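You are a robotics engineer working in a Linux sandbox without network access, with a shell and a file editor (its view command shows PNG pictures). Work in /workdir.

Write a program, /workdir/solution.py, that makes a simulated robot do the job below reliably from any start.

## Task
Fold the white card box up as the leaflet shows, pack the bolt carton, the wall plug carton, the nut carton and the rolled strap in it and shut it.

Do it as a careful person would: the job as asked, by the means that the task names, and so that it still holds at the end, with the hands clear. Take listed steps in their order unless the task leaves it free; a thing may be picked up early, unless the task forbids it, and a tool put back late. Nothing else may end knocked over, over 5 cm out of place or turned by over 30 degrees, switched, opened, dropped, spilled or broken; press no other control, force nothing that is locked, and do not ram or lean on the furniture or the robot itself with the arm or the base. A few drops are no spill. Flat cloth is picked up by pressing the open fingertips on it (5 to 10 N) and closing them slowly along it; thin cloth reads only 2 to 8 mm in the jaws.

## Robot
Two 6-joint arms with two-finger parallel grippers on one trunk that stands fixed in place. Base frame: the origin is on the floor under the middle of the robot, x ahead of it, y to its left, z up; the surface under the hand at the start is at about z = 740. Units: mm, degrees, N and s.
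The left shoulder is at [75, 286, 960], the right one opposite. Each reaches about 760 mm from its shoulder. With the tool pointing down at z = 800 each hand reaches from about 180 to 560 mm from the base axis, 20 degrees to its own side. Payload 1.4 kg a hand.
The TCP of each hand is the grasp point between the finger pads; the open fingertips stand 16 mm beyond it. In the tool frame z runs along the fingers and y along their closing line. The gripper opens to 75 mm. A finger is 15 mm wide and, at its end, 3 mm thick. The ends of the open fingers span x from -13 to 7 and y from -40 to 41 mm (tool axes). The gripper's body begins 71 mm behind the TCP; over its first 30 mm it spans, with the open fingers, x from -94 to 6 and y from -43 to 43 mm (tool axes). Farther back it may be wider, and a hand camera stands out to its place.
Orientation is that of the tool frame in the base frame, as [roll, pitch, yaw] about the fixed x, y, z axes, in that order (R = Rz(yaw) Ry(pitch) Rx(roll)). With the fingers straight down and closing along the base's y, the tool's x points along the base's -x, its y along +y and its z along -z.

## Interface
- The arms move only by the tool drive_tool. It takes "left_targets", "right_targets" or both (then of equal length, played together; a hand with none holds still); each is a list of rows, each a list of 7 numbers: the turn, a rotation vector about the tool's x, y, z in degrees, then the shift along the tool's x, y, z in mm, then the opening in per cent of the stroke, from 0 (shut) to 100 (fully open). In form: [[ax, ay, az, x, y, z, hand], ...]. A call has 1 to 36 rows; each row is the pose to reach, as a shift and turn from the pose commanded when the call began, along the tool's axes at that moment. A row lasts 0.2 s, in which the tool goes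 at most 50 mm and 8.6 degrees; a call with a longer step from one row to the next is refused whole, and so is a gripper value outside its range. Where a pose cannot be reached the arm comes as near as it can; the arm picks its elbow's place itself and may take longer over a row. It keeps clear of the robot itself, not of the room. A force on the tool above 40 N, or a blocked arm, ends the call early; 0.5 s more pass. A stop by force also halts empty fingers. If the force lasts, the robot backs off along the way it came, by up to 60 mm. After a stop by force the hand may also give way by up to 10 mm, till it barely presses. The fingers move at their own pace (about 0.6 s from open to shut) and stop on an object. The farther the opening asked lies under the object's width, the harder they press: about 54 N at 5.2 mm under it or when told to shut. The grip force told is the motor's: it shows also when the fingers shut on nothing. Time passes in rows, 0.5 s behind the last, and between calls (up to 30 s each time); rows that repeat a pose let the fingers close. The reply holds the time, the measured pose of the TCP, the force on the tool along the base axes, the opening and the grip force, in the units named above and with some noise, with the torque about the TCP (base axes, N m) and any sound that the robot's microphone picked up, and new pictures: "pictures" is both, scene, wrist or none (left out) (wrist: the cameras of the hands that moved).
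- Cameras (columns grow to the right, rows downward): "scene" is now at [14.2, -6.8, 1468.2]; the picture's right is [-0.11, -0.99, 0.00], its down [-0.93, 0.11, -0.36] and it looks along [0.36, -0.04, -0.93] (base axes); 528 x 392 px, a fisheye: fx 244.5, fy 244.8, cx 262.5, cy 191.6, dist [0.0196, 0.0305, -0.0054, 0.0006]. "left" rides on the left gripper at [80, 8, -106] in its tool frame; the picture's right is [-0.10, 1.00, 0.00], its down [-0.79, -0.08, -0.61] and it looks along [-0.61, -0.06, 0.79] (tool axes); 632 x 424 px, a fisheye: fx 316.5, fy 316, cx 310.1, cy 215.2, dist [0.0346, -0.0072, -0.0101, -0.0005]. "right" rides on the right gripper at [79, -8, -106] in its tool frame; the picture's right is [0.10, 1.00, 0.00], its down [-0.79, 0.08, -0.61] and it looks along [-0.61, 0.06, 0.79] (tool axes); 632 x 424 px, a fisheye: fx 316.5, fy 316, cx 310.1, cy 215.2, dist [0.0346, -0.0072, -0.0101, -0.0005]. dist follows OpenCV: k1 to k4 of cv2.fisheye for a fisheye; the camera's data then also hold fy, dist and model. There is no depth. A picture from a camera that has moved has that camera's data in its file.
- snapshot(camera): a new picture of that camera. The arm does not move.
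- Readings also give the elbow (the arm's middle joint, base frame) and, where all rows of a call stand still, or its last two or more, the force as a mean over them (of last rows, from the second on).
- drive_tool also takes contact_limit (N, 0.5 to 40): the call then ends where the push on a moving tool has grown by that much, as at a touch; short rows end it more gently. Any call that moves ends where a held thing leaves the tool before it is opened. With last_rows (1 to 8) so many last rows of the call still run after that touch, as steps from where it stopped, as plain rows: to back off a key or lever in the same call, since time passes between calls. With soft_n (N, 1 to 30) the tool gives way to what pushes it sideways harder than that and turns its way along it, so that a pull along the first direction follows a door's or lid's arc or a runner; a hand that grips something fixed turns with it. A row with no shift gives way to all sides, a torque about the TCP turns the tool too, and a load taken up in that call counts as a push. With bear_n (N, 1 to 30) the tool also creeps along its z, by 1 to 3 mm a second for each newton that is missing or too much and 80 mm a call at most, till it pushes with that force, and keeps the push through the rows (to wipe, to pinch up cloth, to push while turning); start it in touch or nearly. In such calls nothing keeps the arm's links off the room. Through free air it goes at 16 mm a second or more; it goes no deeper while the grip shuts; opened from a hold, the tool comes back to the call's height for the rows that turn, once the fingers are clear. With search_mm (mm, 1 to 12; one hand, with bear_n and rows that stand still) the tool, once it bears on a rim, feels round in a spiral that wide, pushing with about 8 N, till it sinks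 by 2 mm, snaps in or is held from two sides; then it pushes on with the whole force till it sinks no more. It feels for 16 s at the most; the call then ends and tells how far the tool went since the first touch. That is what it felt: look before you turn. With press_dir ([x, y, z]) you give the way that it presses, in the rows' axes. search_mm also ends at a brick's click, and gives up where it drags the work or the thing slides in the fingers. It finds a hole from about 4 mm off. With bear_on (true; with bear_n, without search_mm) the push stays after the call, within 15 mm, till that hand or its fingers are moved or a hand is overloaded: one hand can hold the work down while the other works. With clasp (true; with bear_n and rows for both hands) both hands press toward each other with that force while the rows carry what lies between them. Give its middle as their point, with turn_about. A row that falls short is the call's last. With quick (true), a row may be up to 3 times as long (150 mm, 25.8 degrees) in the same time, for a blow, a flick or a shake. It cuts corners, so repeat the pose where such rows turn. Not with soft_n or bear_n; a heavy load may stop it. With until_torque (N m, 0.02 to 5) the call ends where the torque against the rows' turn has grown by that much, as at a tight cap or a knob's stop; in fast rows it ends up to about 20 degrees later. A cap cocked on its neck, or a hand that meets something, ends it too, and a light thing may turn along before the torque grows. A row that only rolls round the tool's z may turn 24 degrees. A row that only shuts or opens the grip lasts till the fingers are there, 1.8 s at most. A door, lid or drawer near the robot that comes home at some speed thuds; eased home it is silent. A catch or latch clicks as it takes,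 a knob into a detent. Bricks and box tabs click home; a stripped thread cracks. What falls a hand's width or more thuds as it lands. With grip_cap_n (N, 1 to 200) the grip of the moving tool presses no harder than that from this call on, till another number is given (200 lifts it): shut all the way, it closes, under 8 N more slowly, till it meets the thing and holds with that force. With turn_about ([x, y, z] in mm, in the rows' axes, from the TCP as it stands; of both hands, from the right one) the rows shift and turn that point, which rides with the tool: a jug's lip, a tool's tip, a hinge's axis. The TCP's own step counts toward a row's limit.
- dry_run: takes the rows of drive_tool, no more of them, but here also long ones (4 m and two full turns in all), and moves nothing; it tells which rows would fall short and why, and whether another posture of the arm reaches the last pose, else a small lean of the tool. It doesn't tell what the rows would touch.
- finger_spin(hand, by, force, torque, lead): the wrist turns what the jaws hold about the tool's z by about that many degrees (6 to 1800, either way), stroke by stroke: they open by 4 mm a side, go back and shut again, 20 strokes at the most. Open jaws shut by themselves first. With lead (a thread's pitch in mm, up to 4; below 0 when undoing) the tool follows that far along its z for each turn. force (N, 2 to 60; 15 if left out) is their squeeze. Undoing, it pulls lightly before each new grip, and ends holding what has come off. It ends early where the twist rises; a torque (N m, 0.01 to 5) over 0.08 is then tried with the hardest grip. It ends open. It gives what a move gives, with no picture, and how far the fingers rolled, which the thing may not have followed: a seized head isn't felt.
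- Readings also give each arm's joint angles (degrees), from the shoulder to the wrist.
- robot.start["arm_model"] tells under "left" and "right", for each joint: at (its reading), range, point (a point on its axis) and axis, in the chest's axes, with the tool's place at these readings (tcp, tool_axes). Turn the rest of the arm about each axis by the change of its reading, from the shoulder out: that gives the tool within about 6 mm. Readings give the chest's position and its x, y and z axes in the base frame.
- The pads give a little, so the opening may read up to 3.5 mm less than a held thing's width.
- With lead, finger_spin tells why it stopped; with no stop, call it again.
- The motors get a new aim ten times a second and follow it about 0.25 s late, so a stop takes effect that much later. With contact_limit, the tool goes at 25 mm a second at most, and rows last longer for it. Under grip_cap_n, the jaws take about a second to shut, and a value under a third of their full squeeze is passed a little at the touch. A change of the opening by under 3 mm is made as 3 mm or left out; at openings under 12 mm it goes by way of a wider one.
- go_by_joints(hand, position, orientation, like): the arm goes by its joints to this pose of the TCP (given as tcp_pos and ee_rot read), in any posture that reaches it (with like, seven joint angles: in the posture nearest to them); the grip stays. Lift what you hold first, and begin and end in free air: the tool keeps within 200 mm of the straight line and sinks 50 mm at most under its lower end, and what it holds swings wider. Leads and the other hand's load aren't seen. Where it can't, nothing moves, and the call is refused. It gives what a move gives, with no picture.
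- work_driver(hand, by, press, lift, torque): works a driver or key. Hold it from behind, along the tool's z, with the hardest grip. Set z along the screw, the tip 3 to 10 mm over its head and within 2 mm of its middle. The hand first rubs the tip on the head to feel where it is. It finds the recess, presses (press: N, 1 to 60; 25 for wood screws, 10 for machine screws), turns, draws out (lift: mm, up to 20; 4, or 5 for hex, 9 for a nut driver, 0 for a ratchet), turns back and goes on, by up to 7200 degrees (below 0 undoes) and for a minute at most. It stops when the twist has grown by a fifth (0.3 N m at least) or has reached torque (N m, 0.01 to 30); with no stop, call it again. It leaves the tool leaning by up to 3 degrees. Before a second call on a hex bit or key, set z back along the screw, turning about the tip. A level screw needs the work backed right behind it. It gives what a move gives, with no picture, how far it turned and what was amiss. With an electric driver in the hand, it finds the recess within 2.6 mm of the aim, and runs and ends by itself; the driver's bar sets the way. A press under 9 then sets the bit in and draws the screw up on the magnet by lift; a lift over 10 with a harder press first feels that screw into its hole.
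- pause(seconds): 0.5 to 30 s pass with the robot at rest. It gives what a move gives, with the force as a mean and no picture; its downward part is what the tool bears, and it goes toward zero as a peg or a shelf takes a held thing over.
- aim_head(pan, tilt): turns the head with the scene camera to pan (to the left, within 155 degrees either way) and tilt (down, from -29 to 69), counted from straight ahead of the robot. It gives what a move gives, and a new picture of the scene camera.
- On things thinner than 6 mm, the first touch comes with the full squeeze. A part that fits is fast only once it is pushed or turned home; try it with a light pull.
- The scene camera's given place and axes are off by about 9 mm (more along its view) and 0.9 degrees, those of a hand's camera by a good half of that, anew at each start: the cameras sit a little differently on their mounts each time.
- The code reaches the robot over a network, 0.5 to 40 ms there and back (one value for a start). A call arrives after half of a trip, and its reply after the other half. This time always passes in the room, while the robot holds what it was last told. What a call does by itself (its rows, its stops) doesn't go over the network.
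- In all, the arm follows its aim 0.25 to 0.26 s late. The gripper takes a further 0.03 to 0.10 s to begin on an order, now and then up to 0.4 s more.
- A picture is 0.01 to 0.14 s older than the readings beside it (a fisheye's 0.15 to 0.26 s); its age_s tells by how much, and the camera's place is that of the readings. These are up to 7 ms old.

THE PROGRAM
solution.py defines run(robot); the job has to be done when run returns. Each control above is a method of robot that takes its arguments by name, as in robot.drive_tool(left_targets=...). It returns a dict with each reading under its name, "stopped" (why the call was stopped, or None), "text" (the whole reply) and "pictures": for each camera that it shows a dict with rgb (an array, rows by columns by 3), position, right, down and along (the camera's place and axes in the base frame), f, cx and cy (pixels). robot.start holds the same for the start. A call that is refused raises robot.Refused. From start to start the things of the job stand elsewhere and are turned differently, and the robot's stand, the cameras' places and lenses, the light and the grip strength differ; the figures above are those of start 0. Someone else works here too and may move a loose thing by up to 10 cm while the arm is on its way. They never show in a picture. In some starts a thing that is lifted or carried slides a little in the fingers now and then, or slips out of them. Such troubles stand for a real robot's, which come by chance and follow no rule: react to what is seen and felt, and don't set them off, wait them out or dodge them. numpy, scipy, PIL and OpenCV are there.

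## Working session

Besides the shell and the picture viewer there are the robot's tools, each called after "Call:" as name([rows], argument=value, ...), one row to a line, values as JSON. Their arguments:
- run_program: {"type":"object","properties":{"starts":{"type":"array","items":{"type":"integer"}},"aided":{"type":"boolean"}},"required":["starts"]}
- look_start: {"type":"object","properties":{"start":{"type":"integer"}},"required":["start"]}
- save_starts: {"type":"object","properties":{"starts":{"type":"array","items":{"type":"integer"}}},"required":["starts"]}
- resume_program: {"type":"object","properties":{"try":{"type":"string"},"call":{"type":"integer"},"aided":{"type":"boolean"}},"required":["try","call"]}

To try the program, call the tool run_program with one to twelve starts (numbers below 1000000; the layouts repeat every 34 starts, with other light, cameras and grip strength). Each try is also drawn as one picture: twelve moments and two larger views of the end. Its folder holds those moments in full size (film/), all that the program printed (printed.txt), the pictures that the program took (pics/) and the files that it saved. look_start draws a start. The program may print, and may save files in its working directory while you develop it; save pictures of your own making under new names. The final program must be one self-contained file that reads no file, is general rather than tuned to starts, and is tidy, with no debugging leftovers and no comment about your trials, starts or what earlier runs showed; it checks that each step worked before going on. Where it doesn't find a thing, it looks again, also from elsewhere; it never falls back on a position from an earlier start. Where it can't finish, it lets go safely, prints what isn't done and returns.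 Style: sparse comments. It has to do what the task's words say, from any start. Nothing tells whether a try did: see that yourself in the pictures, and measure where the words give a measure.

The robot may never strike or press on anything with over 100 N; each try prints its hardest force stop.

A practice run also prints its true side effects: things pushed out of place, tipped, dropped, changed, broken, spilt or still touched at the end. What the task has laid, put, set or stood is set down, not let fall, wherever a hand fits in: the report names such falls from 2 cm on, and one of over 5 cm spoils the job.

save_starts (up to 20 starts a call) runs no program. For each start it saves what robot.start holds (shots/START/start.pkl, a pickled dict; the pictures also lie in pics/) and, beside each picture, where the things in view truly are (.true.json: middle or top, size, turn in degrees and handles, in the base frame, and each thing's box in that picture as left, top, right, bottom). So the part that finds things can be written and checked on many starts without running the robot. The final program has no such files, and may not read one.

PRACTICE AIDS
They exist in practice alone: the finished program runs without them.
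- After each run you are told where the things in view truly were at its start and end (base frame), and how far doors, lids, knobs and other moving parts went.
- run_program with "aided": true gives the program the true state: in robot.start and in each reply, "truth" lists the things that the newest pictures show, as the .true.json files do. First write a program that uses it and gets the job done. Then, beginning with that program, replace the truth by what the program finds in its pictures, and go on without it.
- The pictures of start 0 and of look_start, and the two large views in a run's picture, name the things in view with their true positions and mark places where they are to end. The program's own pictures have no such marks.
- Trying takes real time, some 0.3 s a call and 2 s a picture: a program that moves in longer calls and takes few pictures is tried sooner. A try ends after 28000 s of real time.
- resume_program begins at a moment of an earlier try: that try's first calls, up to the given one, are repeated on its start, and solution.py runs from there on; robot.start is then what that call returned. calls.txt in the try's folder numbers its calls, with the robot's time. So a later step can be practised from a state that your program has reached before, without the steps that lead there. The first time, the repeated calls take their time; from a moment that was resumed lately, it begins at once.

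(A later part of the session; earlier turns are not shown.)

```bash
cd /workdir; ls; ls dev; ls runs; wc -l dev/*.py; cat dev/base.py dev/model.py
```

```text
dev
geo.py
mont.py
pics
runs
shots
solution.py
start0
tab.py
arm.py
base.py
bel0.pkl
devbot.py
devlib.py
exp0.py
exp1.py
exp2.py
exp3.py
exp4.py
exp5.py
exp6.py
exp7.py
exp8.py
fake.py
fits0.pkl
layouts.pkl
lib1.py
mk.sh
model.py
plan.py
show.py
sight.py
t_arm.py
t_fit0.py
t_fr.py
t_grip.py
t_k.py
t_kin.py
t_lay.py
t_p1.py
t_reach.py
t_rect.py
t_v1.py
vt.py
003_start1
004_start0
005_start0
006_start0
007_start0
008_start0
008_start10
009_start0
010_start0
011_start0
012_start0
013_start0
014_start0
015_start0
016_start0
017_start0
018_start0
019_start0
020_start0
021_start0
  104 dev/arm.py
  133 dev/base.py
   51 dev/devbot.py
   53 dev/devlib.py
   32 dev/exp0.py
   45 dev/exp1.py
   22 dev/exp2.py
   36 dev/exp3.py
   14 dev/exp4.py
   18 dev/exp5.py
   21 dev/exp6.py
   26 dev/exp7.py
   27 dev/exp8.py
   34 dev/fake.py
   51 dev/lib1.py
   97 dev/model.py
   18 dev/plan.py
   18 dev/show.py
  251 dev/sight.py
   32 dev/t_arm.py
   66 dev/t_fit0.py
   15 dev/t_fr.py
   20 dev/t_grip.py
   29 dev/t_k.py
   37 dev/t_kin.py
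   20 dev/t_lay.py
   13 dev/t_p1.py
   17 dev/t_reach.py
   19 dev/t_rect.py
   10 dev/t_v1.py
   35 dev/vt.py
 1364 total
import numpy as np
import cv2
from scipy.ndimage import map_coordinates
from scipy.spatial.distance import cdist
from scipy.spatial.transform import Rotation as Rot

HANDS = ('left', 'right')
DOWN = np.diag([-1.0, 1.0, -1.0])


def unit(v):
    v = np.asarray(v, float)
    return v / np.linalg.norm(v)


def rot(v):
    """Rotation matrix of a rotation vector in degrees."""
    return cv2.Rodrigues(np.radians(np.asarray(v, float)))[0]


def rotvec(R):
    return Rot.from_matrix(R[:3, :3]).as_rotvec(degrees=True)


def rx(a):
    return rot([a, 0, 0])


def ry(a):
    return rot([0, a, 0])


def rz(a):
    return rot([0, 0, a])


def pose(p=(0, 0, 0), R=np.eye(3)):
    T = np.eye(4)
    T[:3, :3], T[:3, 3] = R, p
    return T


def inv(T):
    return pose(-T[:3, :3].T @ T[:3, 3], T[:3, :3].T)


def apply(T, p):
    return np.asarray(p, float) @ T[:3, :3].T + T[:3, 3]


def turn(point, axis, angle):
    R = rot(np.asarray(axis, float) * angle)
    return pose(point - R @ point, R)


def blend(A, B, t):
    return pose(A[:3, 3] + t * (B[:3, 3] - A[:3, 3]), A[:3, :3] @ rot(t * rotvec(A[:3, :3].T @ B[:3, :3])))


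def read_pose(r, h):
    return pose(r[h + '_tcp_pos'], Rot.from_euler('xyz', r[h + '_ee_rot'], degrees=True).as_matrix())


class Chain:
    """Kinematics of one arm in the base frame."""

    def __init__(self, start, h):
        m = start['arm_model'][h]
        k = [i for i, r in enumerate(m['range']) if r[1] > r[0]]
        self.k = k
        chest = np.round(np.array(start['chest position']) / 10) * 10
        self.at = np.array(m['at'])[k]
        self.lo, self.hi = np.array(m['range'])[k].T
        self.point = np.array(m['point'])[k] + chest
        self.axis = np.array([unit(a) for a in np.array(m['axis'])[k]])
        self.tool = pose(m['tcp'] + chest, Rot.from_matrix(np.array(m['tool_axes']).T).as_matrix())

    def fk(self, q):
        T, pts, axes = np.eye(4), [], []
        for p, a, d in zip(self.point, self.axis, q - self.at):
            pts.append(apply(T, p))
            axes.append(T[:3, :3] @ a)
            T = T @ turn(p, a, d)
        return T @ self.tool, np.array(pts), np.array(axes)

    def ik(self, goal, q, steps=40):
        q = np.array(q, float)
        for _ in range(steps):
            T, pts, axes = self.fk(q)
            e = np.r_[goal[:3, 3] - T[:3, 3], 3 * rotvec(goal[:3, :3] @ T[:3, :3].T)]
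            if np.abs(e).max() < 0.05:
                break
            J = np.vstack([np.radians(np.cross(axes, T[:3, 3] - pts)).T, 3 * axes.T])
            dq = np.linalg.solve(J.T @ J + 0.01 * np.eye(6), J.T @ e)
            q = np.clip(q + dq * min(1, 25 / np.abs(dq).max()), self.lo, self.hi)
        return q, np.linalg.norm(e)


class Camera:
    """Fisheye camera; T is its pose in whatever frame the points are given in."""

    def __init__(self, pic):
        self.rgb = pic.get('rgb')
        self.f = np.array([pic['f'], pic.get('fy', pic['f'])])
        self.c = np.array([pic['cx'], pic['cy']])
        self.k = np.array(pic.get('dist', [0, 0, 0, 0]), float)
        R = np.array([pic['right'], pic['down'], pic['along']], float).T
        self.T = pose(pic['position'], Rot.from_matrix(R).as_matrix())

    def warp(self, t):
        t2 = t * t
        return t * (1 + t2 * (self.k[0] + t2 * (self.k[1] + t2 * (self.k[2] + t2 * self.k[3]))))

    def pixel(self, q):
        r = np.hypot(q[..., 0], q[..., 1]) + 1e-9
        t = np.minimum(np.arctan2(r, q[..., 2]), 1.5)
        return q[..., :2] * (self.warp(t) / r)[..., None] * self.f + self.c

    def project(self, p, T=None):
        return self.pixel(apply(inv(self.T if T is None else T), p))

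    def ray(self, uv):
        d = (np.asarray(uv, float) - self.c) / self.f
        td = np.linalg.norm(d, axis=-1) + 1e-9
        t = td.copy()
        for _ in range(8):
            t = t * td / self.warp(t)
        return np.concatenate([d * (np.sin(t) / td)[..., None], np.cos(t)[..., None]], -1)

    def on_plane(self, uv, z, T=None):
        T = self.T if T is None else T
        d = self.ray(uv) @ T[:3, :3].T
        return T[:3, 3] + d * ((z - T[2, 3]) / d[..., 2])[..., None]


# The blank, in its own frame: origin under the middle of the floor, x across, y toward the lid.
CARD = 3.0


def mirrored(half):
    return half + [(-x, y) for x, y in half[::-1]]


def make_panels():
    """name: (parent, point on the crease, crease axis, outline)"""
    p = {'floor': (None, (0, 0), (1, 0), mirrored([(101.5, -76.5), (101.5, 76.5)])),
         'wall': ('floor', (0, -76.6), (-1, 0), mirrored([(98, -129.6), (98, -76.6)])),
         'top': ('wall', (0, -129.6), (-1, 0), mirrored([(98, -136.3), (98, -129.6)])),
         'inner': ('top', (0, -136.3), (-1, 0), mirrored([(40, -187.5), (41, -190), (73, -190), (74, -187.5),
                                                          (96, -187.5), (98, -136.3)])),
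         'back': ('floor', (0, 76.6), (1, 0), mirrored([(98, 76.6), (98, 129.9)])),
         'lid': ('back', (0, 129.9), (1, 0), mirrored([(97, 129.9), (97, 273)])),
         'flap': ('lid', (0, 273), (1, 0), mirrored([(93, 273), (81, 318)]))}
    for s, end in ((-1, 'near'), (1, 'far')):
        def shape(points, t=1):
            points = [(s * x, t * y) for x, y in points]
            return points[::s * t]
        p[end + ' side'] = ('floor', (s * 101.5, 0), (0, -s),
                            shape([(101.5, -74), (154.5, -74), (154.5, 74), (101.5, 74)]))
        for t, which in ((-1, 'front'), (1, 'back')):
            p[f'{end} {which} ear'] = (end + ' side', (0, t * 73.2), (t, 0),
                                       shape([(104, 73.2), (153, 73.2), (153, 113), (143, 132), (104, 132)], t))
        p[end + ' wing'] = ('lid', (s * 97, 0), (0, -s),
                            shape([(97, 135), (110, 139), (122, 150), (133, 166), (142, 186), (142, 249), (97, 266)]))
    return {k: (parent, np.r_[at, CARD / 2], np.r_[axis, 0.0], np.array(outline, float))
            for k, (parent, at, axis, outline) in p.items()}


PANELS = make_panels()


def unfold(frame, angles):
    """Pose of each panel: it takes points of the flat blank to where they now are."""
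    poses = {}
    for name, (parent, at, axis, _) in PANELS.items():
        poses[name] = frame if parent is None else poses[parent] @ turn(at, axis, angles.get(name, 0))
    return poses


def outline_distance(outline, p):
    """Distance of plane points from a polygon, negative inside."""
    a, d = outline, np.roll(outline, -1, 0) - outline
    w = p[:, None] - a
    t = np.clip((w * d).sum(2) / (d * d).sum(1), 0, 1)
    gap = np.linalg.norm(w - t[..., None] * d, axis=2).min(1)
    spans = (w[..., 1] >= 0) != (w[..., 1] >= d[:, 1])
    beyond = (w[..., 0] * d[:, 1] - w[..., 1] * d[:, 0]) * d[:, 1] < 0
    return np.where((spans & beyond).sum(1) % 2, -gap, gap)


def beads(capsules):
    """Rows of x, y, z, radius along capsules."""
    return np.vstack([np.c_[np.linspace(a, b, n), np.linspace(*np.broadcast_to(r, 2), n)]
                      for a, b, r in capsules for n in [int(np.linalg.norm(np.subtract(b, a)) / np.min(r) / 0.8) + 2]])


def hand_beads(opening):
    parts = [((x, -32, z), (x, 32, z), 12) for x in (-84, -64, -44, -24, -5) for z in (-82, -93)]
    parts += [((-44, 0, -110), (-44, 0, -150), 31), ((-10, 0, -112), (75, 0, -122), 11), ((88, -6, -118), (88, 6, -118), 20)]
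    for s in (-1, 1):
        for z, back in ((14, -5), (8, -10), (1, -15), (-7, -20), (-16, -25), (-26, -32), (-37, -42), (-48, -55), (-60, -80)):
            r = 1.5 + 0.125 * (16 - z)
            y = s * (opening / 2 + r)
            parts.append(((7 - r, y, z), (back + r, y, z), r))
    return beads(parts)


def arm_beads(chain, q, opening):
    """Spheres that fill the arm and the hand, in the base frame."""
    T, p, axis = chain.fk(q)
    along = rot(13.7 * axis[2]) @ unit(p[3] - p[2])
    knee = p[3] - 195 * along
    arm = beads([(p[0], p[1], 45), (p[1], p[2], 34), (p[2], knee, 46), (knee, p[3], 28), (p[2], p[3], 28),
                 (p[3] - 6 * axis[3], p[3] + 6 * axis[3], 35), (p[3], p[4], 30), (p[4] - 45 * axis[4], p[4] + 35 * axis[4], 35)])
    hand = hand_beads(opening)
    return np.vstack([arm, np.c_[apply(T, hand[:, :3]), hand[:, 3]]])


def bead_gap(a, b):
    return (cdist(a[:, :3], b[:, :3]) - a[:, 3:] - b[:, 3]).min()


def card_gaps(balls, poses):
    """Least clearance between the spheres and each panel."""
    gaps = {}
    for name, T in poses.items():
        p = apply(inv(T), balls[:, :3])
        side = np.maximum(outline_distance(PANELS[name][3], p[:, :2]), 0)
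        gaps[name] = (np.hypot(side, np.maximum(np.abs(p[:, 2] - CARD / 2) - CARD / 2, 0)) - balls[:, 3]).min()
    return gaps
```

```bash
cd /workdir; cat dev/arm.py dev/devbot.py dev/lib1.py dev/exp8.py dev/mk.sh
```

```text
class Failed(Exception):
    pass


TIP = np.array([0.0, 0.0, 16.0])
STROKE = 75.0
SOFT = np.array([0.19, 0.19, 0.19, 2.3, 3.0, 5.7])  # degrees per N m


def aim(lean, heading, camera):
    """Tool axes: leaning from straight down toward heading, with the camera's side toward the azimuth `camera`."""
    return rot(rz(heading) @ [0, -lean, 0]) @ rz(camera - 180) @ DOWN


def place(p, R, point=TIP):
    """Tool pose that puts its `point` at p."""
    return pose(np.asarray(p, float) - R @ point, R)


class Arm:
    """One arm. Poses given to it are true ones; `zero` holds the errors of its joint readings."""

    def __init__(self, bot, h):
        self.bot, self.h = bot, h
        self.chain = Chain(bot.now, h)
        self.cmd = read_pose(bot.now, h)
        self.zero = np.zeros(6)
        self.bias = np.zeros(6)
        self.goal, self.push, self.point = self.cmd, np.zeros(3), TIP
        self.opening = min(STROKE, bot.now[h + '_opening'])

    @property
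    def joints(self):
        return np.array(self.bot.now[self.h + '_joint angles'])[self.chain.k]

    @property
    def tool(self):
        q = self.joints
        return self.chain.fk(q + self.zero)[0] @ inv(self.chain.fk(q)[0]) @ read_pose(self.bot.now, self.h)

    @property
    def force(self):
        return np.array(self.bot.now.get(self.h + '_mean force', self.bot.now[self.h + '_wrist_force']))

    def rows(self, path, openings, forces, point, step):
        rows, q, last, was = [], self.joints + self.zero, self.cmd, self.opening
        for T, gap, F in zip(path, openings, forces):
            q, miss = self.chain.ik(pose(T[:3, 3] + self.bias[:3], rot(self.bias[3:]) @ T[:3, :3]), q)
            if miss > 2:
                raise Failed(f'the {self.h} arm cannot reach {T[:3, 3].round()} {q}')
            if q[2] < 33:
                print('   straight', self.h, q)
            _, pts, axes = self.chain.fk(q)
            give = SOFT * (np.cross(axes, apply(T, point) - pts) @ F) / 1000
            G = self.chain.fk(np.clip(q - self.zero + give, self.chain.lo, self.chain.hi))[0]
            D = inv(last) @ G
            n = int(max(np.linalg.norm(D[:3, 3]) / step, np.linalg.norm(rotvec(D)) / 7.5)) + 1
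            rows += [(blend(last, G, (i + 1) / n), was + (gap - was) * (i + 1) / n) for i in range(n)]
            last, was = G, gap
        return rows

    def move(self, path, opening=None, force=(0, 0, 0), point=TIP, step=35, still=0, **options):
        """Drives through the poses, leaning on the joints so as to push with `force` at `point` there."""
        path = path if isinstance(path, list) else [path]
        if np.ndim(opening) == 0 and opening is not None:
            self.opening = opening
        openings = np.broadcast_to(self.opening if opening is None else opening, len(path))
        forces = np.broadcast_to(force, (len(path), 3))
        rows = self.rows(path, openings, forces, point, step)
        rows += rows[-1:] * still
        self.goal, self.push, self.point = path[-1], forces[-1], point
        for i in range(0, len(rows), 36):
            part = [(inv(self.cmd) @ G, gap) for G, gap in rows[i:i + 36]]
            targets = [[*rotvec(E), *E[:3, 3], float(np.clip(100 * gap / STROKE, 0, 100))] for E, gap in part]
            reply = self.bot.call('drive_tool', **{self.h + '_targets': targets}, **options)
            self.cmd, self.opening = rows[i + len(part) - 1]
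            if reply['stopped'] or 'reach' in reply['text']:
                print('   STOP', self.h, reply['stopped'], [l for l in reply['text'].split('\n') if 'reach' in l])
                self.cmd, self.goal, self.bias = read_pose(reply, self.h), self.tool, np.zeros(6)
                return False
        return True

    def error(self):
        T = self.tool
        return np.r_[apply(self.goal, self.point) - apply(T, self.point), rotvec(self.goal @ inv(T))]

    def trim(self, gain=(1, 1, 1), cap=25):
        """Adds what the soft joints fell short by to the commands that follow."""
        e = self.error()
        e[3:] *= 0.5
        shift = e[:3] * gain + np.cross(np.radians(e[3:]), -self.goal[:3, :3] @ self.point)
        self.bias = np.clip(self.bias + np.r_[shift, e[3:]], -np.repeat([cap, 4], 3), np.repeat([cap, 4], 3))

    def settle(self, tol=1.5, tries=4, gain=(1, 1, 1), cap=25):
        for _ in range(tries):
            if np.linalg.norm(self.error()[:3] * gain) < tol:
                break
            self.trim(gain, cap)
            self.move(self.goal, force=self.push, point=self.point)

    def beads(self):
        return arm_beads(self.chain, self.joints + self.zero, self.opening)


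import pickle, os
np.set_printoptions(suppress=True, linewidth=190, precision=1)
DQ = {'left': np.array([-0.66, -0.3, 0.79, 0.38, 0.57, -0.74]), 'right': np.array([0.34, -0.22, 0.41, -0.55, 1.15, -1.62])}
SHORT = {'left side': 'near side', 'right side': 'far side', 'left front ear': 'near front ear', 'right front ear': 'far front ear', 'left back ear': 'near back ear', 'right back ear': 'far back ear', 'front wall': 'wall', 'wall top': 'top', 'inner wall': 'inner', 'back wall': 'back', 'lid': 'lid', 'lid flap': 'flap', 'left lid wing': 'near wing', 'right lid wing': 'far wing'}
class Bot:
    def __init__(s, robot, start=0):
        s.robot = robot; s.n = 0; s.log = []
        s.now = dict(robot.start)
        s0 = pickle.load(open(f'/workdir/shots/{start}/start.pkl', 'rb'))
        s.now['arm_model'] = s0['arm_model']; s.now['chest position'] = s0['chest position']
        s.left, s.right = Arm(s, 'left'), Arm(s, 'right')
        s.ang = {}; s.B = np.eye(4); s.things = {}
        for a in (s.left, s.right): a.zero = DQ[a.h]; a.goal = a.tool
    def resume(s, run, n):
        st = pickle.load(open(f'/workdir/runs/{run}/state.pkl', 'rb'))
        s.n = n; s.B, s.ang = st[n]['B'], st[n]['ang']; s.now.update(st[n]['now'])
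        for a in (s.left, s.right): a.cmd, a.goal, a.bias, a.opening = st[n][a.h]
        s.states = {k: v for k, v in st.items() if k <= n}
    states = {}
    def keep(s):
        s.states[s.n] = dict(B=s.B, ang=dict(s.ang), now={k: v for k, v in s.now.items() if k not in ('pictures', 'truth')}, **{a.h: (a.cmd, a.goal, a.bias.copy(), a.opening) for a in (s.left, s.right)})
    def mark(s, name):
        s.keep(); print(f'== {name}: call {s.n}')
        pickle.dump(s.states, open('state.pkl', 'wb')); pickle.dump(s.log, open('log.pkl', 'wb'))
    def call(s, name, **k):
        r = getattr(s.robot, name)(**k); s.n += 1
        if name != 'snapshot':
            s.now = {k: v for k, v in s.now.items() if 'mean' not in k}
        s.now.update(r)
        for l in r['text'].split('\n'):
            if 'sound' in l.lower() or 'heard' in l: print('   SOUND', l)
        s.log.append(dict(n=s.n, name=name, args=k, now=dict(s.now, pictures=r.get('pictures') or {}), cmd={a.h: a.cmd for a in (s.left, s.right)}))
        return r
    def look(s, say='', cams=('scene',)):
        new = {}; th = {}
        for c in cams:
            for t in s.call('snapshot', camera=c).get('truth', []):
                th[t['name']] = t
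                if 'now' in t: new[SHORT.get(t['name'][15:], t['name'])] = t['now']
        s.ang.update(new); s.things.update(th); b = th.get('white card box')
        if b:
            yaw = b['yaw']
            ax = [t['axis'] for n, t in th.items() if n[15:] in ('front wall', 'back wall', 'lid', 'inner wall')]
            s.B = pose([*b['centre'][:2], 740], rz(yaw))
        print(f'  [{s.n}] look', say, b and (b['centre'], b['yaw'], b['tilt']), ' '.join(f'{k if " " not in k else "".join(w[0] for w in k.split())}={v:.0f}' for k, v in new.items() if abs(v) > 0.7))
    def say(s, a, what=''):
        point = a.point; T = inv(s.B) @ a.tool
        print(f'  [{s.n}]', a.h[0], what, 'at', apply(T, point), 'want', apply(inv(s.B) @ a.goal, point), 'bias', a.bias[:3], 'F', a.force, 'op', s.now[a.h + '_opening'], 'gap', round(bead_gap(s.left.beads(), s.right.beads())))
    def at(s, p, R, point=TIP): return s.B @ place(p, R, point)

UP = np.array([0, 0, 1.0])

def hold(b, a, p, R, opening, force=18, high=90):
    a.bias[:] = 0
    a.move([b.at([*p, high], R), b.at([*p, 12], R)], opening)
    a.settle(1.5)
    a.move(b.at([*p, 0], R), force=-4 * UP, step=8)
    a.bias[2] = 0
    a.move([pose(-a.error()[2] * UP) @ a.goal] * 2, force=[-UP * force / 2, -UP * force], step=10)
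    b.say(a, 'hold')

def lift(a, dz=70):
    a.move(a.goal, point=a.point)
    a.bias[:] = 0
    a.move(pose([0, 0, dz]) @ a.goal)

def lowtip(R, opening):
    P = np.array([0, opening / 2 + 1.5, 15.])
    Q = P * [1, -1, 1]
    return P if (R @ P)[2] < (R @ Q)[2] else Q

def spring(t): return 0.004 * (0.37 * t + 5) / 0.05

def side_stroke(b, a, s, V, R, t0, t1, h, push):
    """edge stuck h above the tip of the outer finger"""
    out = np.array([s, 0, 0.]); hinge = np.array([s * 101.5, V, 1.5])
    Rb = b.B[:3, :3]; sg = np.sign(R[:, 1] @ out)
    def rad(t): return out * np.cos(np.radians(t)) + UP * np.sin(np.radians(t))
    def op(t): return np.interp(t, [70, 120], [75, 25])
    def P(t): return np.array([0, sg * op(t) / 2, 16])
    def tip(t):
        e = hinge + 53 * rad(t) + R[:, 2] * h
        e2 = hinge + (53 - h) * rad(t) + 1.5 * rad(t - 90)
        w = np.clip((t - 65) / 20, 0, 1)
        return e * (1 - w) + w * e2
    def T(t, d=0): return b.at(tip(t) + d, R, P(t))
    def F(t): return Rb @ (-push * np.clip((80 - t) / 40, 0, 1) * rad(t) + (spring(t) if t > t0 + 3 else 0) * rad(t + 90))
    p0 = tip(t0) + 9 * out
    a.bias[:] = 0
    a.move([b.at(p0 + UP * 35, R, P(0)), b.at([*p0[:2], max(7, p0[2])], R, P(0))], 75, point=P(0)); a.settle(1.5)
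    if t0 < 3:
        a.move(b.at([*p0[:2], -5], R, P(0)), step=7, point=P(0)); b.say(a, 'down')
        a.move([b.at([*tip(0)[:2], z], R, P(0)) for z in (-5, -5, -4, -3, -1.5)], force=[-f * push * Rb @ out for f in (0.5, 1, 1, 1, 1)], step=15, point=P(0))
    else:
        a.move([T(t0, 9 * out), T(t0)], force=[0 * UP, F(t0)], step=7, point=P(0))
    b.say(a, 'at edge')
    ts = np.linspace(t0, t1, int((t1 - t0) / 8) + 2)
    a.move([T(t) for t in ts], [op(t) for t in ts], force=[F(t) for t in ts], step=12, point=P(t1))
    b.say(a, f'{t1}')
    return T, op

def side(b, L, s):
    name = 'near side' if s < 0 else 'far side'; R = aim(8, 0 if s < 0 else 180, 90)
    for push in (6, 9, 12):
        t0 = b.ang.get(name, 0)
        if t0 > 10: break
        T, op = side_stroke(b, L, s, 0, R, 0, 45, 1.5, push); b.look(f'push {push}', ('left',))
        L.move([T(t, np.array([s * (45 - t) / 3, 0, 0])) for t in (35, 20)]); b.look('rest', ('left',))
    t0 = b.ang[name]
    if t0 < 5: return
    T, op = side_stroke(b, L, s, 0, R, t0, 135, min(16, 53 * np.sin(np.radians(t0)) - 1), 4); b.look('', ('left',))
    L.settle(2); b.say(L); b.look('', ('left',)); b.call('pause', seconds=3)
    ts = (120, 100, 80, 65)
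    L.move([T(t) for t in ts], [op(t) for t in ts]); b.look('rest', ('left', 'scene'))
    lift(L, 70)

def run(robot):
    b = Bot(robot); L, Rt = b.left, b.right
    b.resume('020_start0', 22)
    side(b, L, -1)
    b.mark('near')
    lift(L, 20); L.move(b.at([130, 40, 110], aim(0, 0, 90)))
    lift(Rt, 60); Rh = aim(38, 70, 160); hold(b, Rt, [-10, -55], Rh, 0, 20, 60)
    b.look('', ('left',))
    b.mark('held')
    side(b, L, 1)
    b.mark('end')
#!/bin/sh
cd /workdir; cat dev/base.py dev/model.py dev/arm.py dev/devbot.py "$@" > solution.py
```

```bash
cd /workdir; cat dev/sight.py dev/vt.py dev/t_v1.py dev/fake.py dev/show.py dev/plan.py
```

```text
NAMES = list(PANELS)
SLOTS = [np.array([(s * 38, -72), (s * 38, -67), (s * 74, -67), (s * 74, -72)][::s], float) for s in (1, -1)]
CORNER = np.array([-170, -200])


def label_map():
    """Which panel each square millimetre of the flat blank belongs to, -1 for none."""
    labels = np.full((530, 341), -1, np.int32)
    for k, name in enumerate(NAMES):
        cv2.fillPoly(labels, [np.int32((PANELS[name][3] - CORNER) * 16)], k, shift=4)
    return labels


LABELS = label_map()


def label_at(p):
    i = np.clip(np.nan_to_num(p[..., :2] - CORNER).round(), 0, [340, 529]).astype(int)
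    return LABELS[i[..., 1], i[..., 0]]


def make_edges(length=16):
    """Short pieces of the blank's cut edges and creases."""
    rows = []
    for k, name in enumerate(NAMES):
        parent, at, axis, outline = PANELS[name]
        for ring in [outline] + SLOTS * (parent is None):
            for a, b in zip(ring, np.roll(ring, -1, 0)):
                size = np.linalg.norm(b - a)
                if size < 9:
                    continue
                t, n = (b - a) / size, int(np.ceil(size / length))
                out = np.array([t[1], -t[0]])
                for s in (np.arange(n) + 0.5) / n:
                    p = a + t * (1.5 + s * (size - 3))
                    other = label_at(p + 1.6 * out) if ring is outline else -1
                    if other < 0 or NAMES[other] == parent:
                        rows.append([k, other >= 0, *p, CARD / 2, *(t * (size - 3) / n / 2), 0, *out, 0])
    rows = np.array(rows)
    return rows[:, 0].astype(int), rows[:, 1] > 0, rows[:, 2:5], rows[:, 5:8], rows[:, 8:]


EDGE_PANEL, EDGE_CREASE, EDGE_AT, EDGE_HALF, EDGE_OUT = make_edges()


def carried_by(name):
    return [name] + [n for k in NAMES if PANELS[k][0] == name for n in carried_by(k)]


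EDGE_ON = {name: np.isin(EDGE_PANEL, [NAMES.index(n) for n in carried_by(name)]) for name in NAMES}


def first_card(eye, points, poses):
    """Distance from the eye to the first panel along the rays to the points."""
    rays = points - eye
    rays /= np.linalg.norm(rays, axis=1)[:, None]
    nearest = np.full(len(points), np.inf)
    for k, T in enumerate(poses):
        e, d = (eye - T[:3, 3]) @ T[:3, :3], rays @ T[:3, :3]
        t = (CARD / 2 - e[2]) / (d[:, 2] + 1e-9)
        hit = (t > 0) & (t < nearest) & (label_at(e + t[:, None] * d) == k)
        nearest[hit] = t[hit]
    return nearest


class View(Camera):
    """A picture made ready for finding the card's edges in it."""

    def __init__(self, pic):
        super().__init__(pic)
        self.read = self.T
        self.grey = cv2.GaussianBlur(self.rgb[..., 2].astype(np.float32), (0, 0), 0.7) + 12

    def mask(self, balls):
        """Notes where the robot hides the view."""
        hidden = np.zeros(self.grey.shape, np.uint8)
        q = apply(inv(self.T), balls[:, :3])
        far = np.linalg.norm(q, axis=1)
        keep = (far > 1.1 * balls[:, 3]) & (q[:, 2] > 0.15 * far)
        for (u, v), r in zip(self.pixel(q[keep]), np.arcsin(balls[keep, 3] / far[keep]) * self.f[0]):
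            cv2.circle(hidden, (int(u), int(v)), int(1.1 * r + 2), 1, -1)
        rgb = self.rgb.astype(int)
        dark = (rgb.max(2) < 0.42 * np.percentile(rgb.max(2), 92)) & (rgb[..., 0] < 1.3 * rgb[..., 2] + 6)
        dark = cv2.dilate(cv2.morphologyEx(dark.astype(np.uint8), cv2.MORPH_OPEN, np.ones((7, 7))), np.ones((5, 5)))
        near = cv2.dilate(hidden, np.ones((31, 31)))
        v, u = np.indices(hidden.shape)
        rim = np.hypot(u - self.c[0], v - self.c[1]) > RIM * self.f[0]
        self.hidden = (hidden | (dark & near) | rim).astype(np.float32)

    def edges(self, frame, angles, among=None):
        """The pieces of edge that should show: index, place, pixel, half length and normal in pixels, and
        whether the card should be the brighter side."""
        poses = np.array(list(unfold(frame, angles).values()))
        i = np.arange(len(EDGE_AT)) if among is None else np.flatnonzero(among)
        bend = np.array([angles.get(n, 0) for n in NAMES])[EDGE_PANEL[i]]
        i = i[~EDGE_CREASE[i] | (bend > 40)]
        R, eye, crease = poses[EDGE_PANEL[i], :3, :3], self.T[:3, 3], EDGE_CREASE[i]
        p, half, out = (np.einsum('nij,nj->ni', R, x[i]) for x in (EDGE_AT, EDGE_HALF, EDGE_OUT))
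        p += poses[EDGE_PANEL[i], :3, 3]
        sight = eye - p
        far = np.linalg.norm(sight, axis=1)
        across = np.cross(half, sight)
        across *= (np.sign((across * out).sum(1)) / (np.linalg.norm(across, axis=1) + 1e-9))[:, None]
        open_beyond = np.isinf(first_card(eye, p + across * (3 + far / 150)[:, None], poses))
        face = R[:, :, 2] * np.sign((R[:, :, 2] * sight).sum(1))[:, None]
        p = p + CARD / 2 * np.where(crease[:, None], across, face)
        clear = first_card(eye, p, poses) > far - 5
        uv = self.project(p)
        t = self.project(p + half) - uv
        size = np.linalg.norm(t, axis=1)
        normal = t[:, ::-1] * [1, -1] / (size[:, None] + 1e-9)
        normal *= np.sign(((self.project(p + across) - uv) * normal).sum(1))[:, None]
        sure = open_beyond | ((out * sight).sum(1) > 0.25 * far)
        ok = clear & (open_beyond | ~crease) & (size > 0.8) & (self.sample(self.hidden, uv, 1) < 0.5)
        return [x[ok] for x in (i, p, uv, t, normal, sure)]

    @staticmethod
    def sample(image, uv, outside):
        return map_coordinates(image, [uv[..., 1], uv[..., 0]], order=1, cval=outside)

    def contrast(self, uv, t, normal, sure, reach):
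        """Offsets along the normals and the step in brightness at each."""
        s = np.arange(-reach - 1, reach + 1.01, 0.5)
        q = uv[:, None, None] + s[:, None, None] * normal[:, None, None] + np.linspace(-1, 1, 7)[:, None] * t[:, None, None]
        level = self.sample(self.grey, q, 1).mean(2)
        step = (level[:, :-4] - level[:, 4:]) / np.maximum(level[:, :-4], level[:, 4:])
        hidden = self.sample(self.hidden, q[:, :, ::3], 1).max(2) > 0.1
        return s[2:-2], np.where(sure[:, None], step, np.abs(step)) * ~(hidden[:, :-4] | hidden[:, 4:])


RIM = 1.09
FAINT = 0.045


class Belief:
    """Where the box is, how it is folded, and how far off the arms' readings and the cameras' mounts are."""

    def __init__(self):
        spreads = {'box': [1, 1, 1], 'bench': [3], 'head': [5, 5, 7, 0.7, 0.7, 0.7]}
        for h in HANDS:
            spreads.update({h + ' zero': [1, 1, 1, 1.8, 1.8, 2.5], h + ' slack': [1] * 6,
                            h + ' mount': [3, 3, 4, 0.4, 0.4, 0.4]})
        spreads.update({name: [0.3] for name in NAMES[1:]})
        ends = np.cumsum([len(s) for s in spreads.values()])
        self.index = {k: np.arange(e - len(s), e) for (k, s), e in zip(spreads.items(), ends)}
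        self.x = np.zeros(ends[-1])
        self.P = np.diag(np.concatenate(list(spreads.values())) ** 2.0)
        self['bench'] = 740

    def __getitem__(self, key):
        x = self.x[self.index[key]]
        return x if len(x) > 1 else x[0]

    def __setitem__(self, key, value):
        self.x[self.index[key]] = value

    def spread(self, key):
        return np.sqrt(np.diag(self.P)[self.index[key]]).max()

    def reset(self, key, value, spread):
        i = self.index[key]
        self.x[i], self.P[i], self.P[:, i] = value, 0, 0
        self.P[i, i] = np.square(spread)

    def loosen(self, key, spread):
        i = self.index[key]
        self.P[i, i] += np.square(spread)

    @property
    def frame(self):
        x, y, yaw = self['box']
        return pose([x, y, self['bench']], rz(yaw))

    @property
    def angles(self):
        return {name: self[name] for name in NAMES[1:]}

    def aim_view(self, view, arm):
        """Puts the view's camera where it is believed to be. Gives the motions that its unknowns stand for."""
        T, moves, key = view.read, [], 'head'
        if arm:
            key, q = arm.h + ' mount', arm.joints
            true, pts, axes = arm.chain.fk(q + self[arm.h + ' zero'] + self[arm.h + ' slack'])
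            T = true @ inv(arm.chain.fk(q)[0]) @ T
            moves = [(i, p, a) for k in (' zero', ' slack') for i, p, a in zip(self.index[arm.h + k], pts, axes)]
        view.T = T = T @ pose(self[key][:3], rot(self[key][3:]))
        return moves + [(i, p, a) for i, p, a in zip(self.index[key], [None] * 3 + [T[:3, 3]] * 3, [*T[:3, :3].T] * 2)]

    def slopes(self, view, moves, i, p, normal):
        """How far each piece of edge moves in the picture with each unknown."""
        uv = view.project(p)
        g = np.stack([((view.project(p + 0.1 * e) - uv) * normal).sum(1) * 10 for e in np.eye(3)], 1)

        def slope(at, axis):
            return g @ axis if at is None else np.radians((np.cross(axis, p - at) * g).sum(1))
        J = np.zeros((len(p), len(self.x)))
        for k, at, axis in moves:
            J[:, k] = -slope(at, axis)
        J[:, self.index['box']] = np.c_[g[:, :2], slope(self.frame[:3, 3], np.eye(3)[2])]
        J[:, self.index['bench']] = g[:, 2:]
        for name, T in list(unfold(self.frame, self.angles).items())[1:]:
            _, at, axis, _ = PANELS[name]
            J[:, self.index[name][0]] = EDGE_ON[name][i] * slope(apply(T, at), T[:3, :3] @ axis)
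        return J

    def fit(self, views, rounds=(40, 25, 14, 8, 5, 3, 2.5), skip=()):
        """Fits the model's edges to the pictures. Gives the number of edges found and of those looked for."""
        x0, weight, P = self.x.copy(), np.linalg.inv(self.P), self.P
        among = ~np.any([EDGE_ON[n] for n in skip] + [EDGE_CREASE & False], 0)
        for widest in rounds:
            J, miss, noise, looked = [], [], [], 0
            for view, arm in views:
                moves = self.aim_view(view, arm)
                i, p, uv, t, normal, sure = view.edges(self.frame, self.angles, among)
                slopes = self.slopes(view, moves, i, p, normal)
                reach = np.clip(2.5 * np.sqrt(((slopes @ self.P) * slopes).sum(1)), 2.5, widest)
                s, step = view.contrast(uv, t, normal, sure, np.ceil(widest))
                peak = (step >= np.roll(step, 1, 1)) & (step >= np.roll(step, -1, 1)) & (step > FAINT)
                peak[:, [0, -1]] = False
                k = (peak * np.sqrt(np.clip(step, 0, 0.5)) * np.maximum(0, 1 - (s / reach[:, None]) ** 2 * 0.6)
                     * (np.abs(s) <= reach[:, None])).argmax(1)
                n = np.flatnonzero(k > 0)
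                a, b, c = (step[n, k[n] + d] for d in (-1, 0, 1))
                J.append(slopes[n])
                miss.append(s[k[n]] + 0.25 * (a - c) / (a - 2 * b + c - 1e-9))
                noise.append(np.hypot(np.maximum(0.5, reach[n] / 5), 150 / np.linalg.norm(p[n] - view.T[:3, 3], axis=1))
                             * np.clip(0.15 / b, 1, 2))
                looked += sure.sum()
            J, miss, noise = np.vstack(J), np.concatenate(miss), np.concatenate(noise)
            dx = np.zeros(len(x0))
            for soft in (16, 4, 1.5, 1, 1):
                w = 1 / (noise ** 2 + (miss - J @ dx) ** 2 / soft)
                P = np.linalg.inv(weight + (J.T * w) @ J)
                dx = P @ (J.T @ (w * miss) - weight @ (self.x - x0))
            self.x = self.x + dx
        for view, arm in views:
            self.aim_view(view, arm)
        self.P = (P + P.T) / 2
        return int((np.abs(miss - J @ dx) < 1.5 * noise).sum()), int(looked)

    def scan(self, views, name, angles, slack=1.5):
        """How well the pictures show the panel at each of the angles."""
        scores = np.zeros(len(angles))
        for view, _ in views:
            for k, angle in enumerate(angles):
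                i, _, uv, t, normal, sure = view.edges(self.frame, {**self.angles, name: angle}, EDGE_ON[name] & ~EDGE_CREASE)
                step = np.clip(view.contrast(uv, t, normal, sure, slack)[1].max(1), 0, 0.2) / 0.2
                scores[k] += ((step - np.where(sure, 0.35, 0.15)) * np.minimum(np.linalg.norm(t, axis=1) / 6, 1)).sum()
        return scores
"""offline vision tests"""
import sys,pickle,glob,time,numpy as np
src=''.join(open(f'/workdir/dev/{f}.py').read() for f in ('base','model','arm','sight'))
exec(src)
np.set_printoptions(suppress=True,linewidth=190,precision=1)
SHORT = {'left side': 'near side', 'right side': 'far side', 'left front ear': 'near front ear', 'right front ear': 'far front ear', 'left back ear': 'near back ear', 'right back ear': 'far back ear', 'front wall': 'wall', 'wall top': 'top', 'inner wall': 'inner', 'back wall': 'back', 'lid': 'lid', 'lid flap': 'flap', 'left lid wing': 'near wing', 'right lid wing': 'far wing'}
class B0: pass
def setup(start=0):
    b=B0(); b.now=pickle.load(open(f'/workdir/shots/{start}/start.pkl','rb')); b.left,b.right=Arm(b,'left'),Arm(b,'right'); return b
def truth(now):
    ang={SHORT[t['name'][15:]]:t['now'] for t in now.get('truth',[]) if 'now' in t and t['name'][15:] in SHORT}
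    box=[t for t in now.get('truth',[]) if t['name']=='white card box']
    return (box[0]['centre'][:2]+[box[0]['yaw']] if box else None),ang
def make_view(b,bel,cam,pic):
    v=View(pic); arm=None if cam=='scene' else getattr(b,cam)
    bel.aim_view(v,arm); balls=[]
    for a in (b.left,b.right):
        s=arm_beads(a.chain,a.joints+bel[a.h+' zero']+bel[a.h+' slack']*(a is arm),b.now[a.h+'_opening'])
        if a is arm: s=s[np.linalg.norm(s[:,:3]-v.T[:3,3],axis=1)>60]
        else: s[:,3]+=4
        balls.append(s)
    v.mask(np.vstack(balls)); return v,arm
def draw(v,bel,K=1.0,flip=True):
    im=v.rgb[...,::-1].copy(); im[v.hidden>0]=im[v.hidden>0]*[1,0.7,1]
    im=cv2.resize(im,None,fx=K,fy=K,interpolation=cv2.INTER_AREA if K<1 else cv2.INTER_CUBIC)
    i,p,uv,t,n,sure=v.edges(bel.frame,bel.angles); s,st=v.contrast(uv,t,n,sure,1.5)
    for a,d,su,g in zip(uv,t,sure,st.max(1)):
        col=((0,200,0) if su else (255,160,0)) if g>FAINT else ((0,0,255) if su else (0,160,255))
        cv2.line(im,tuple(np.int32(((a-d*.6+.5)*K-.5)*16)),tuple(np.int32(((a+d*.6+.5)*K-.5)*16)),col,1,cv2.LINE_AA,4)
    return np.ascontiguousarray(im[::-1,::-1]) if flip else im
def montage(ims,w=3):
    H,W=max(i.shape[0] for i in ims),max(i.shape[1] for i in ims)
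    ims=[np.pad(i,((0,H-i.shape[0]),(0,W-i.shape[1]),(0,0))) for i in ims]; w=min(w,len(ims))
    while len(ims)%w: ims.append(ims[0]*0)
    cv2.imwrite('/workdir/pics/m.png',np.vstack([np.hstack(ims[i:i+w]) for i in range(0,len(ims),w)]))
exec(open('/workdir/dev/vt.py').read())
print(len(EDGE_AT))
b=setup(0); bel=Belief(); bel.reset('box',[452,74,-4],[3,3,1])
SL=[0.1,0.15,0.2,0.5,0.4,0.4]
for l in pickle.load(open('runs/008_start0/log.pkl','rb')):
    if l['h'] in HANDS and l['r'].get('pictures'):
        h=l['h']; b.now=l['r']; bel.reset(h+' slack',0,SL); t=time.time()
        v=make_view(b,bel,h,l['r']['pictures'][h]); r=bel.fit([v])
        print(h[0],r,bel['box'],round(bel['bench'],1),bel[h+' zero'],bel[h+' slack'],bel[h+' mount'],round(time.time()-t,2))
pickle.dump((bel.x,bel.P),open('dev/bel0.pkl','wb'))
"""Kinematic stand-in for the robot, to check reach offline."""
import sys,pickle,os,numpy as np
sys.path.insert(0,'/workdir')
import solution as S
from scipy.spatial.transform import Rotation as Rot
class Fake:
    class Refused(Exception): pass
    def __init__(s,n=0):
        s.start=pickle.load(open(f'/workdir/shots/{n}/start.pkl','rb')); s.r=dict(s.start); s.r['text']=''; s.r['pictures']={}; s.r['stopped']=None
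        s.ch={h:S.Chain(s.start,h) for h in S.HANDS}; s.q={h:s.ch[h].at for h in S.HANDS}; s.cmd={h:S.read_pose(s.r,h) for h in S.HANDS}
        s.r['truth']=[dict(name='white card box',centre=[390,220,741],yaw=0,tilt=0)]+[dict(name='white card box '+k,now=20) for k in ('left side','right side')]
    def drive_tool(s,**k):
        for h in S.HANDS:
            rows=k.get(h+'_targets')
            if not rows: continue
            assert len(rows)<=36,len(rows)
            A=s.cmd[h]
            for w in rows:
                T=A@S.pose(w[3:6],S.rot(w[:3])); s.q[h],e=s.ch[h].ik(T,s.q[h])
            s.cmd[h]=T; s.r=dict(s.r)
            s.r[h+'_tcp_pos']=T[:3,3]; s.r[h+'_ee_rot']=Rot.from_matrix(T[:3,:3]).as_euler('xyz',degrees=True); s.r[h+'_joint angles']=np.insert(s.q[h],2,0)
        return s.r
    def __getattr__(s,n): return lambda **k:s.r
if __name__=='__main__':
    os.makedirs('/tmp/fk',exist_ok=True); os.chdir('/tmp/fk')
    F=Fake(); old=S.Bot.resume
    def res(b,run,n):
        old(b,run,n)
        for a in (b.left,b.right): F.cmd[a.h]=a.cmd; F.q[a.h]=a.joints
        F.r.update(b.now); F.r['pictures']={}
        F.r['truth']=[dict(name='white card box',centre=[*b.B[:2,3],741],yaw=np.degrees(np.arctan2(b.B[1,0],b.B[0,0])),tilt=0)]
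    S.Bot.resume=res
    if len(sys.argv)<2: S.Bot.say=lambda *a,**k:None
    S.run(F)
"""show.py RUN scale n1 n2 ... : pictures of a try by call number (a-b for ranges)"""
import sys,glob,cv2,pickle,numpy as np
run=sorted(glob.glob(f'/workdir/runs/{sys.argv[1]}*'))[0]
sc=float(sys.argv[2]); L=pickle.load(open(run+'/log.pkl','rb'))
ims=[]
for a in sys.argv[3:]:
  only=a[-1] if a[-1] in 'lrs' else ''
  r=[int(x) for x in a.rstrip('lrs').split('-')]
  for l in L:
    if r[0]<=l['n']<=r[-1]:
      for c,p in l['now']['pictures'].items():
        if only and c[0]!=only: continue
        im=p['rgb'][...,::-1]
        im=im[::-1,::-1] if c!='scene' else cv2.resize(im[30:206,110:374],(632,424),interpolation=cv2.INTER_CUBIC)
        im=cv2.resize(np.ascontiguousarray(im),None,fx=sc,fy=sc,interpolation=cv2.INTER_AREA); cv2.putText(im,f"{l['n']} {c}",(3,14),0,0.5,(0,0,255),1); ims.append(im)
w=max(1,int(1600/ims[0].shape[1])); w=min(w,len(ims))
while len(ims)%w: ims.append(ims[0]*0)
cv2.imwrite('/workdir/pics/m.png',np.vstack([np.hstack(ims[i:i+w]) for i in range(0,len(ims),w)]))
"""offline helpers"""
import sys,pickle,numpy as np
src=''.join(open(f'/workdir/dev/{f}.py').read() for f in ('base','model','arm'))
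exec(src)
np.set_printoptions(suppress=True,linewidth=190,precision=0)
s0=pickle.load(open('/workdir/shots/0/start.pkl','rb'))
CH={h:Chain(s0,h) for h in HANDS}
def solve(h,T):
    c=CH[h]; p=T[:3,3]; az=np.degrees(np.arctan2(p[1]-c.point[0,1],p[0]-60))
    best=None
    for roll in (0,80,-80):
        q,e=c.ik(T,[-az if h=='left' else az,45,80,40,90,roll],80)
        if best is None or e<best[1]-0.5: best=q,e
        if e<0.5: break
    return best
def margin(h,q): c=CH[h]; return min((q-c.lo).min(),(c.hi-q).min())
def body(h,T,op):
    q,e=solve(h,T); return q,e,arm_beads(CH[h],q,op)
```

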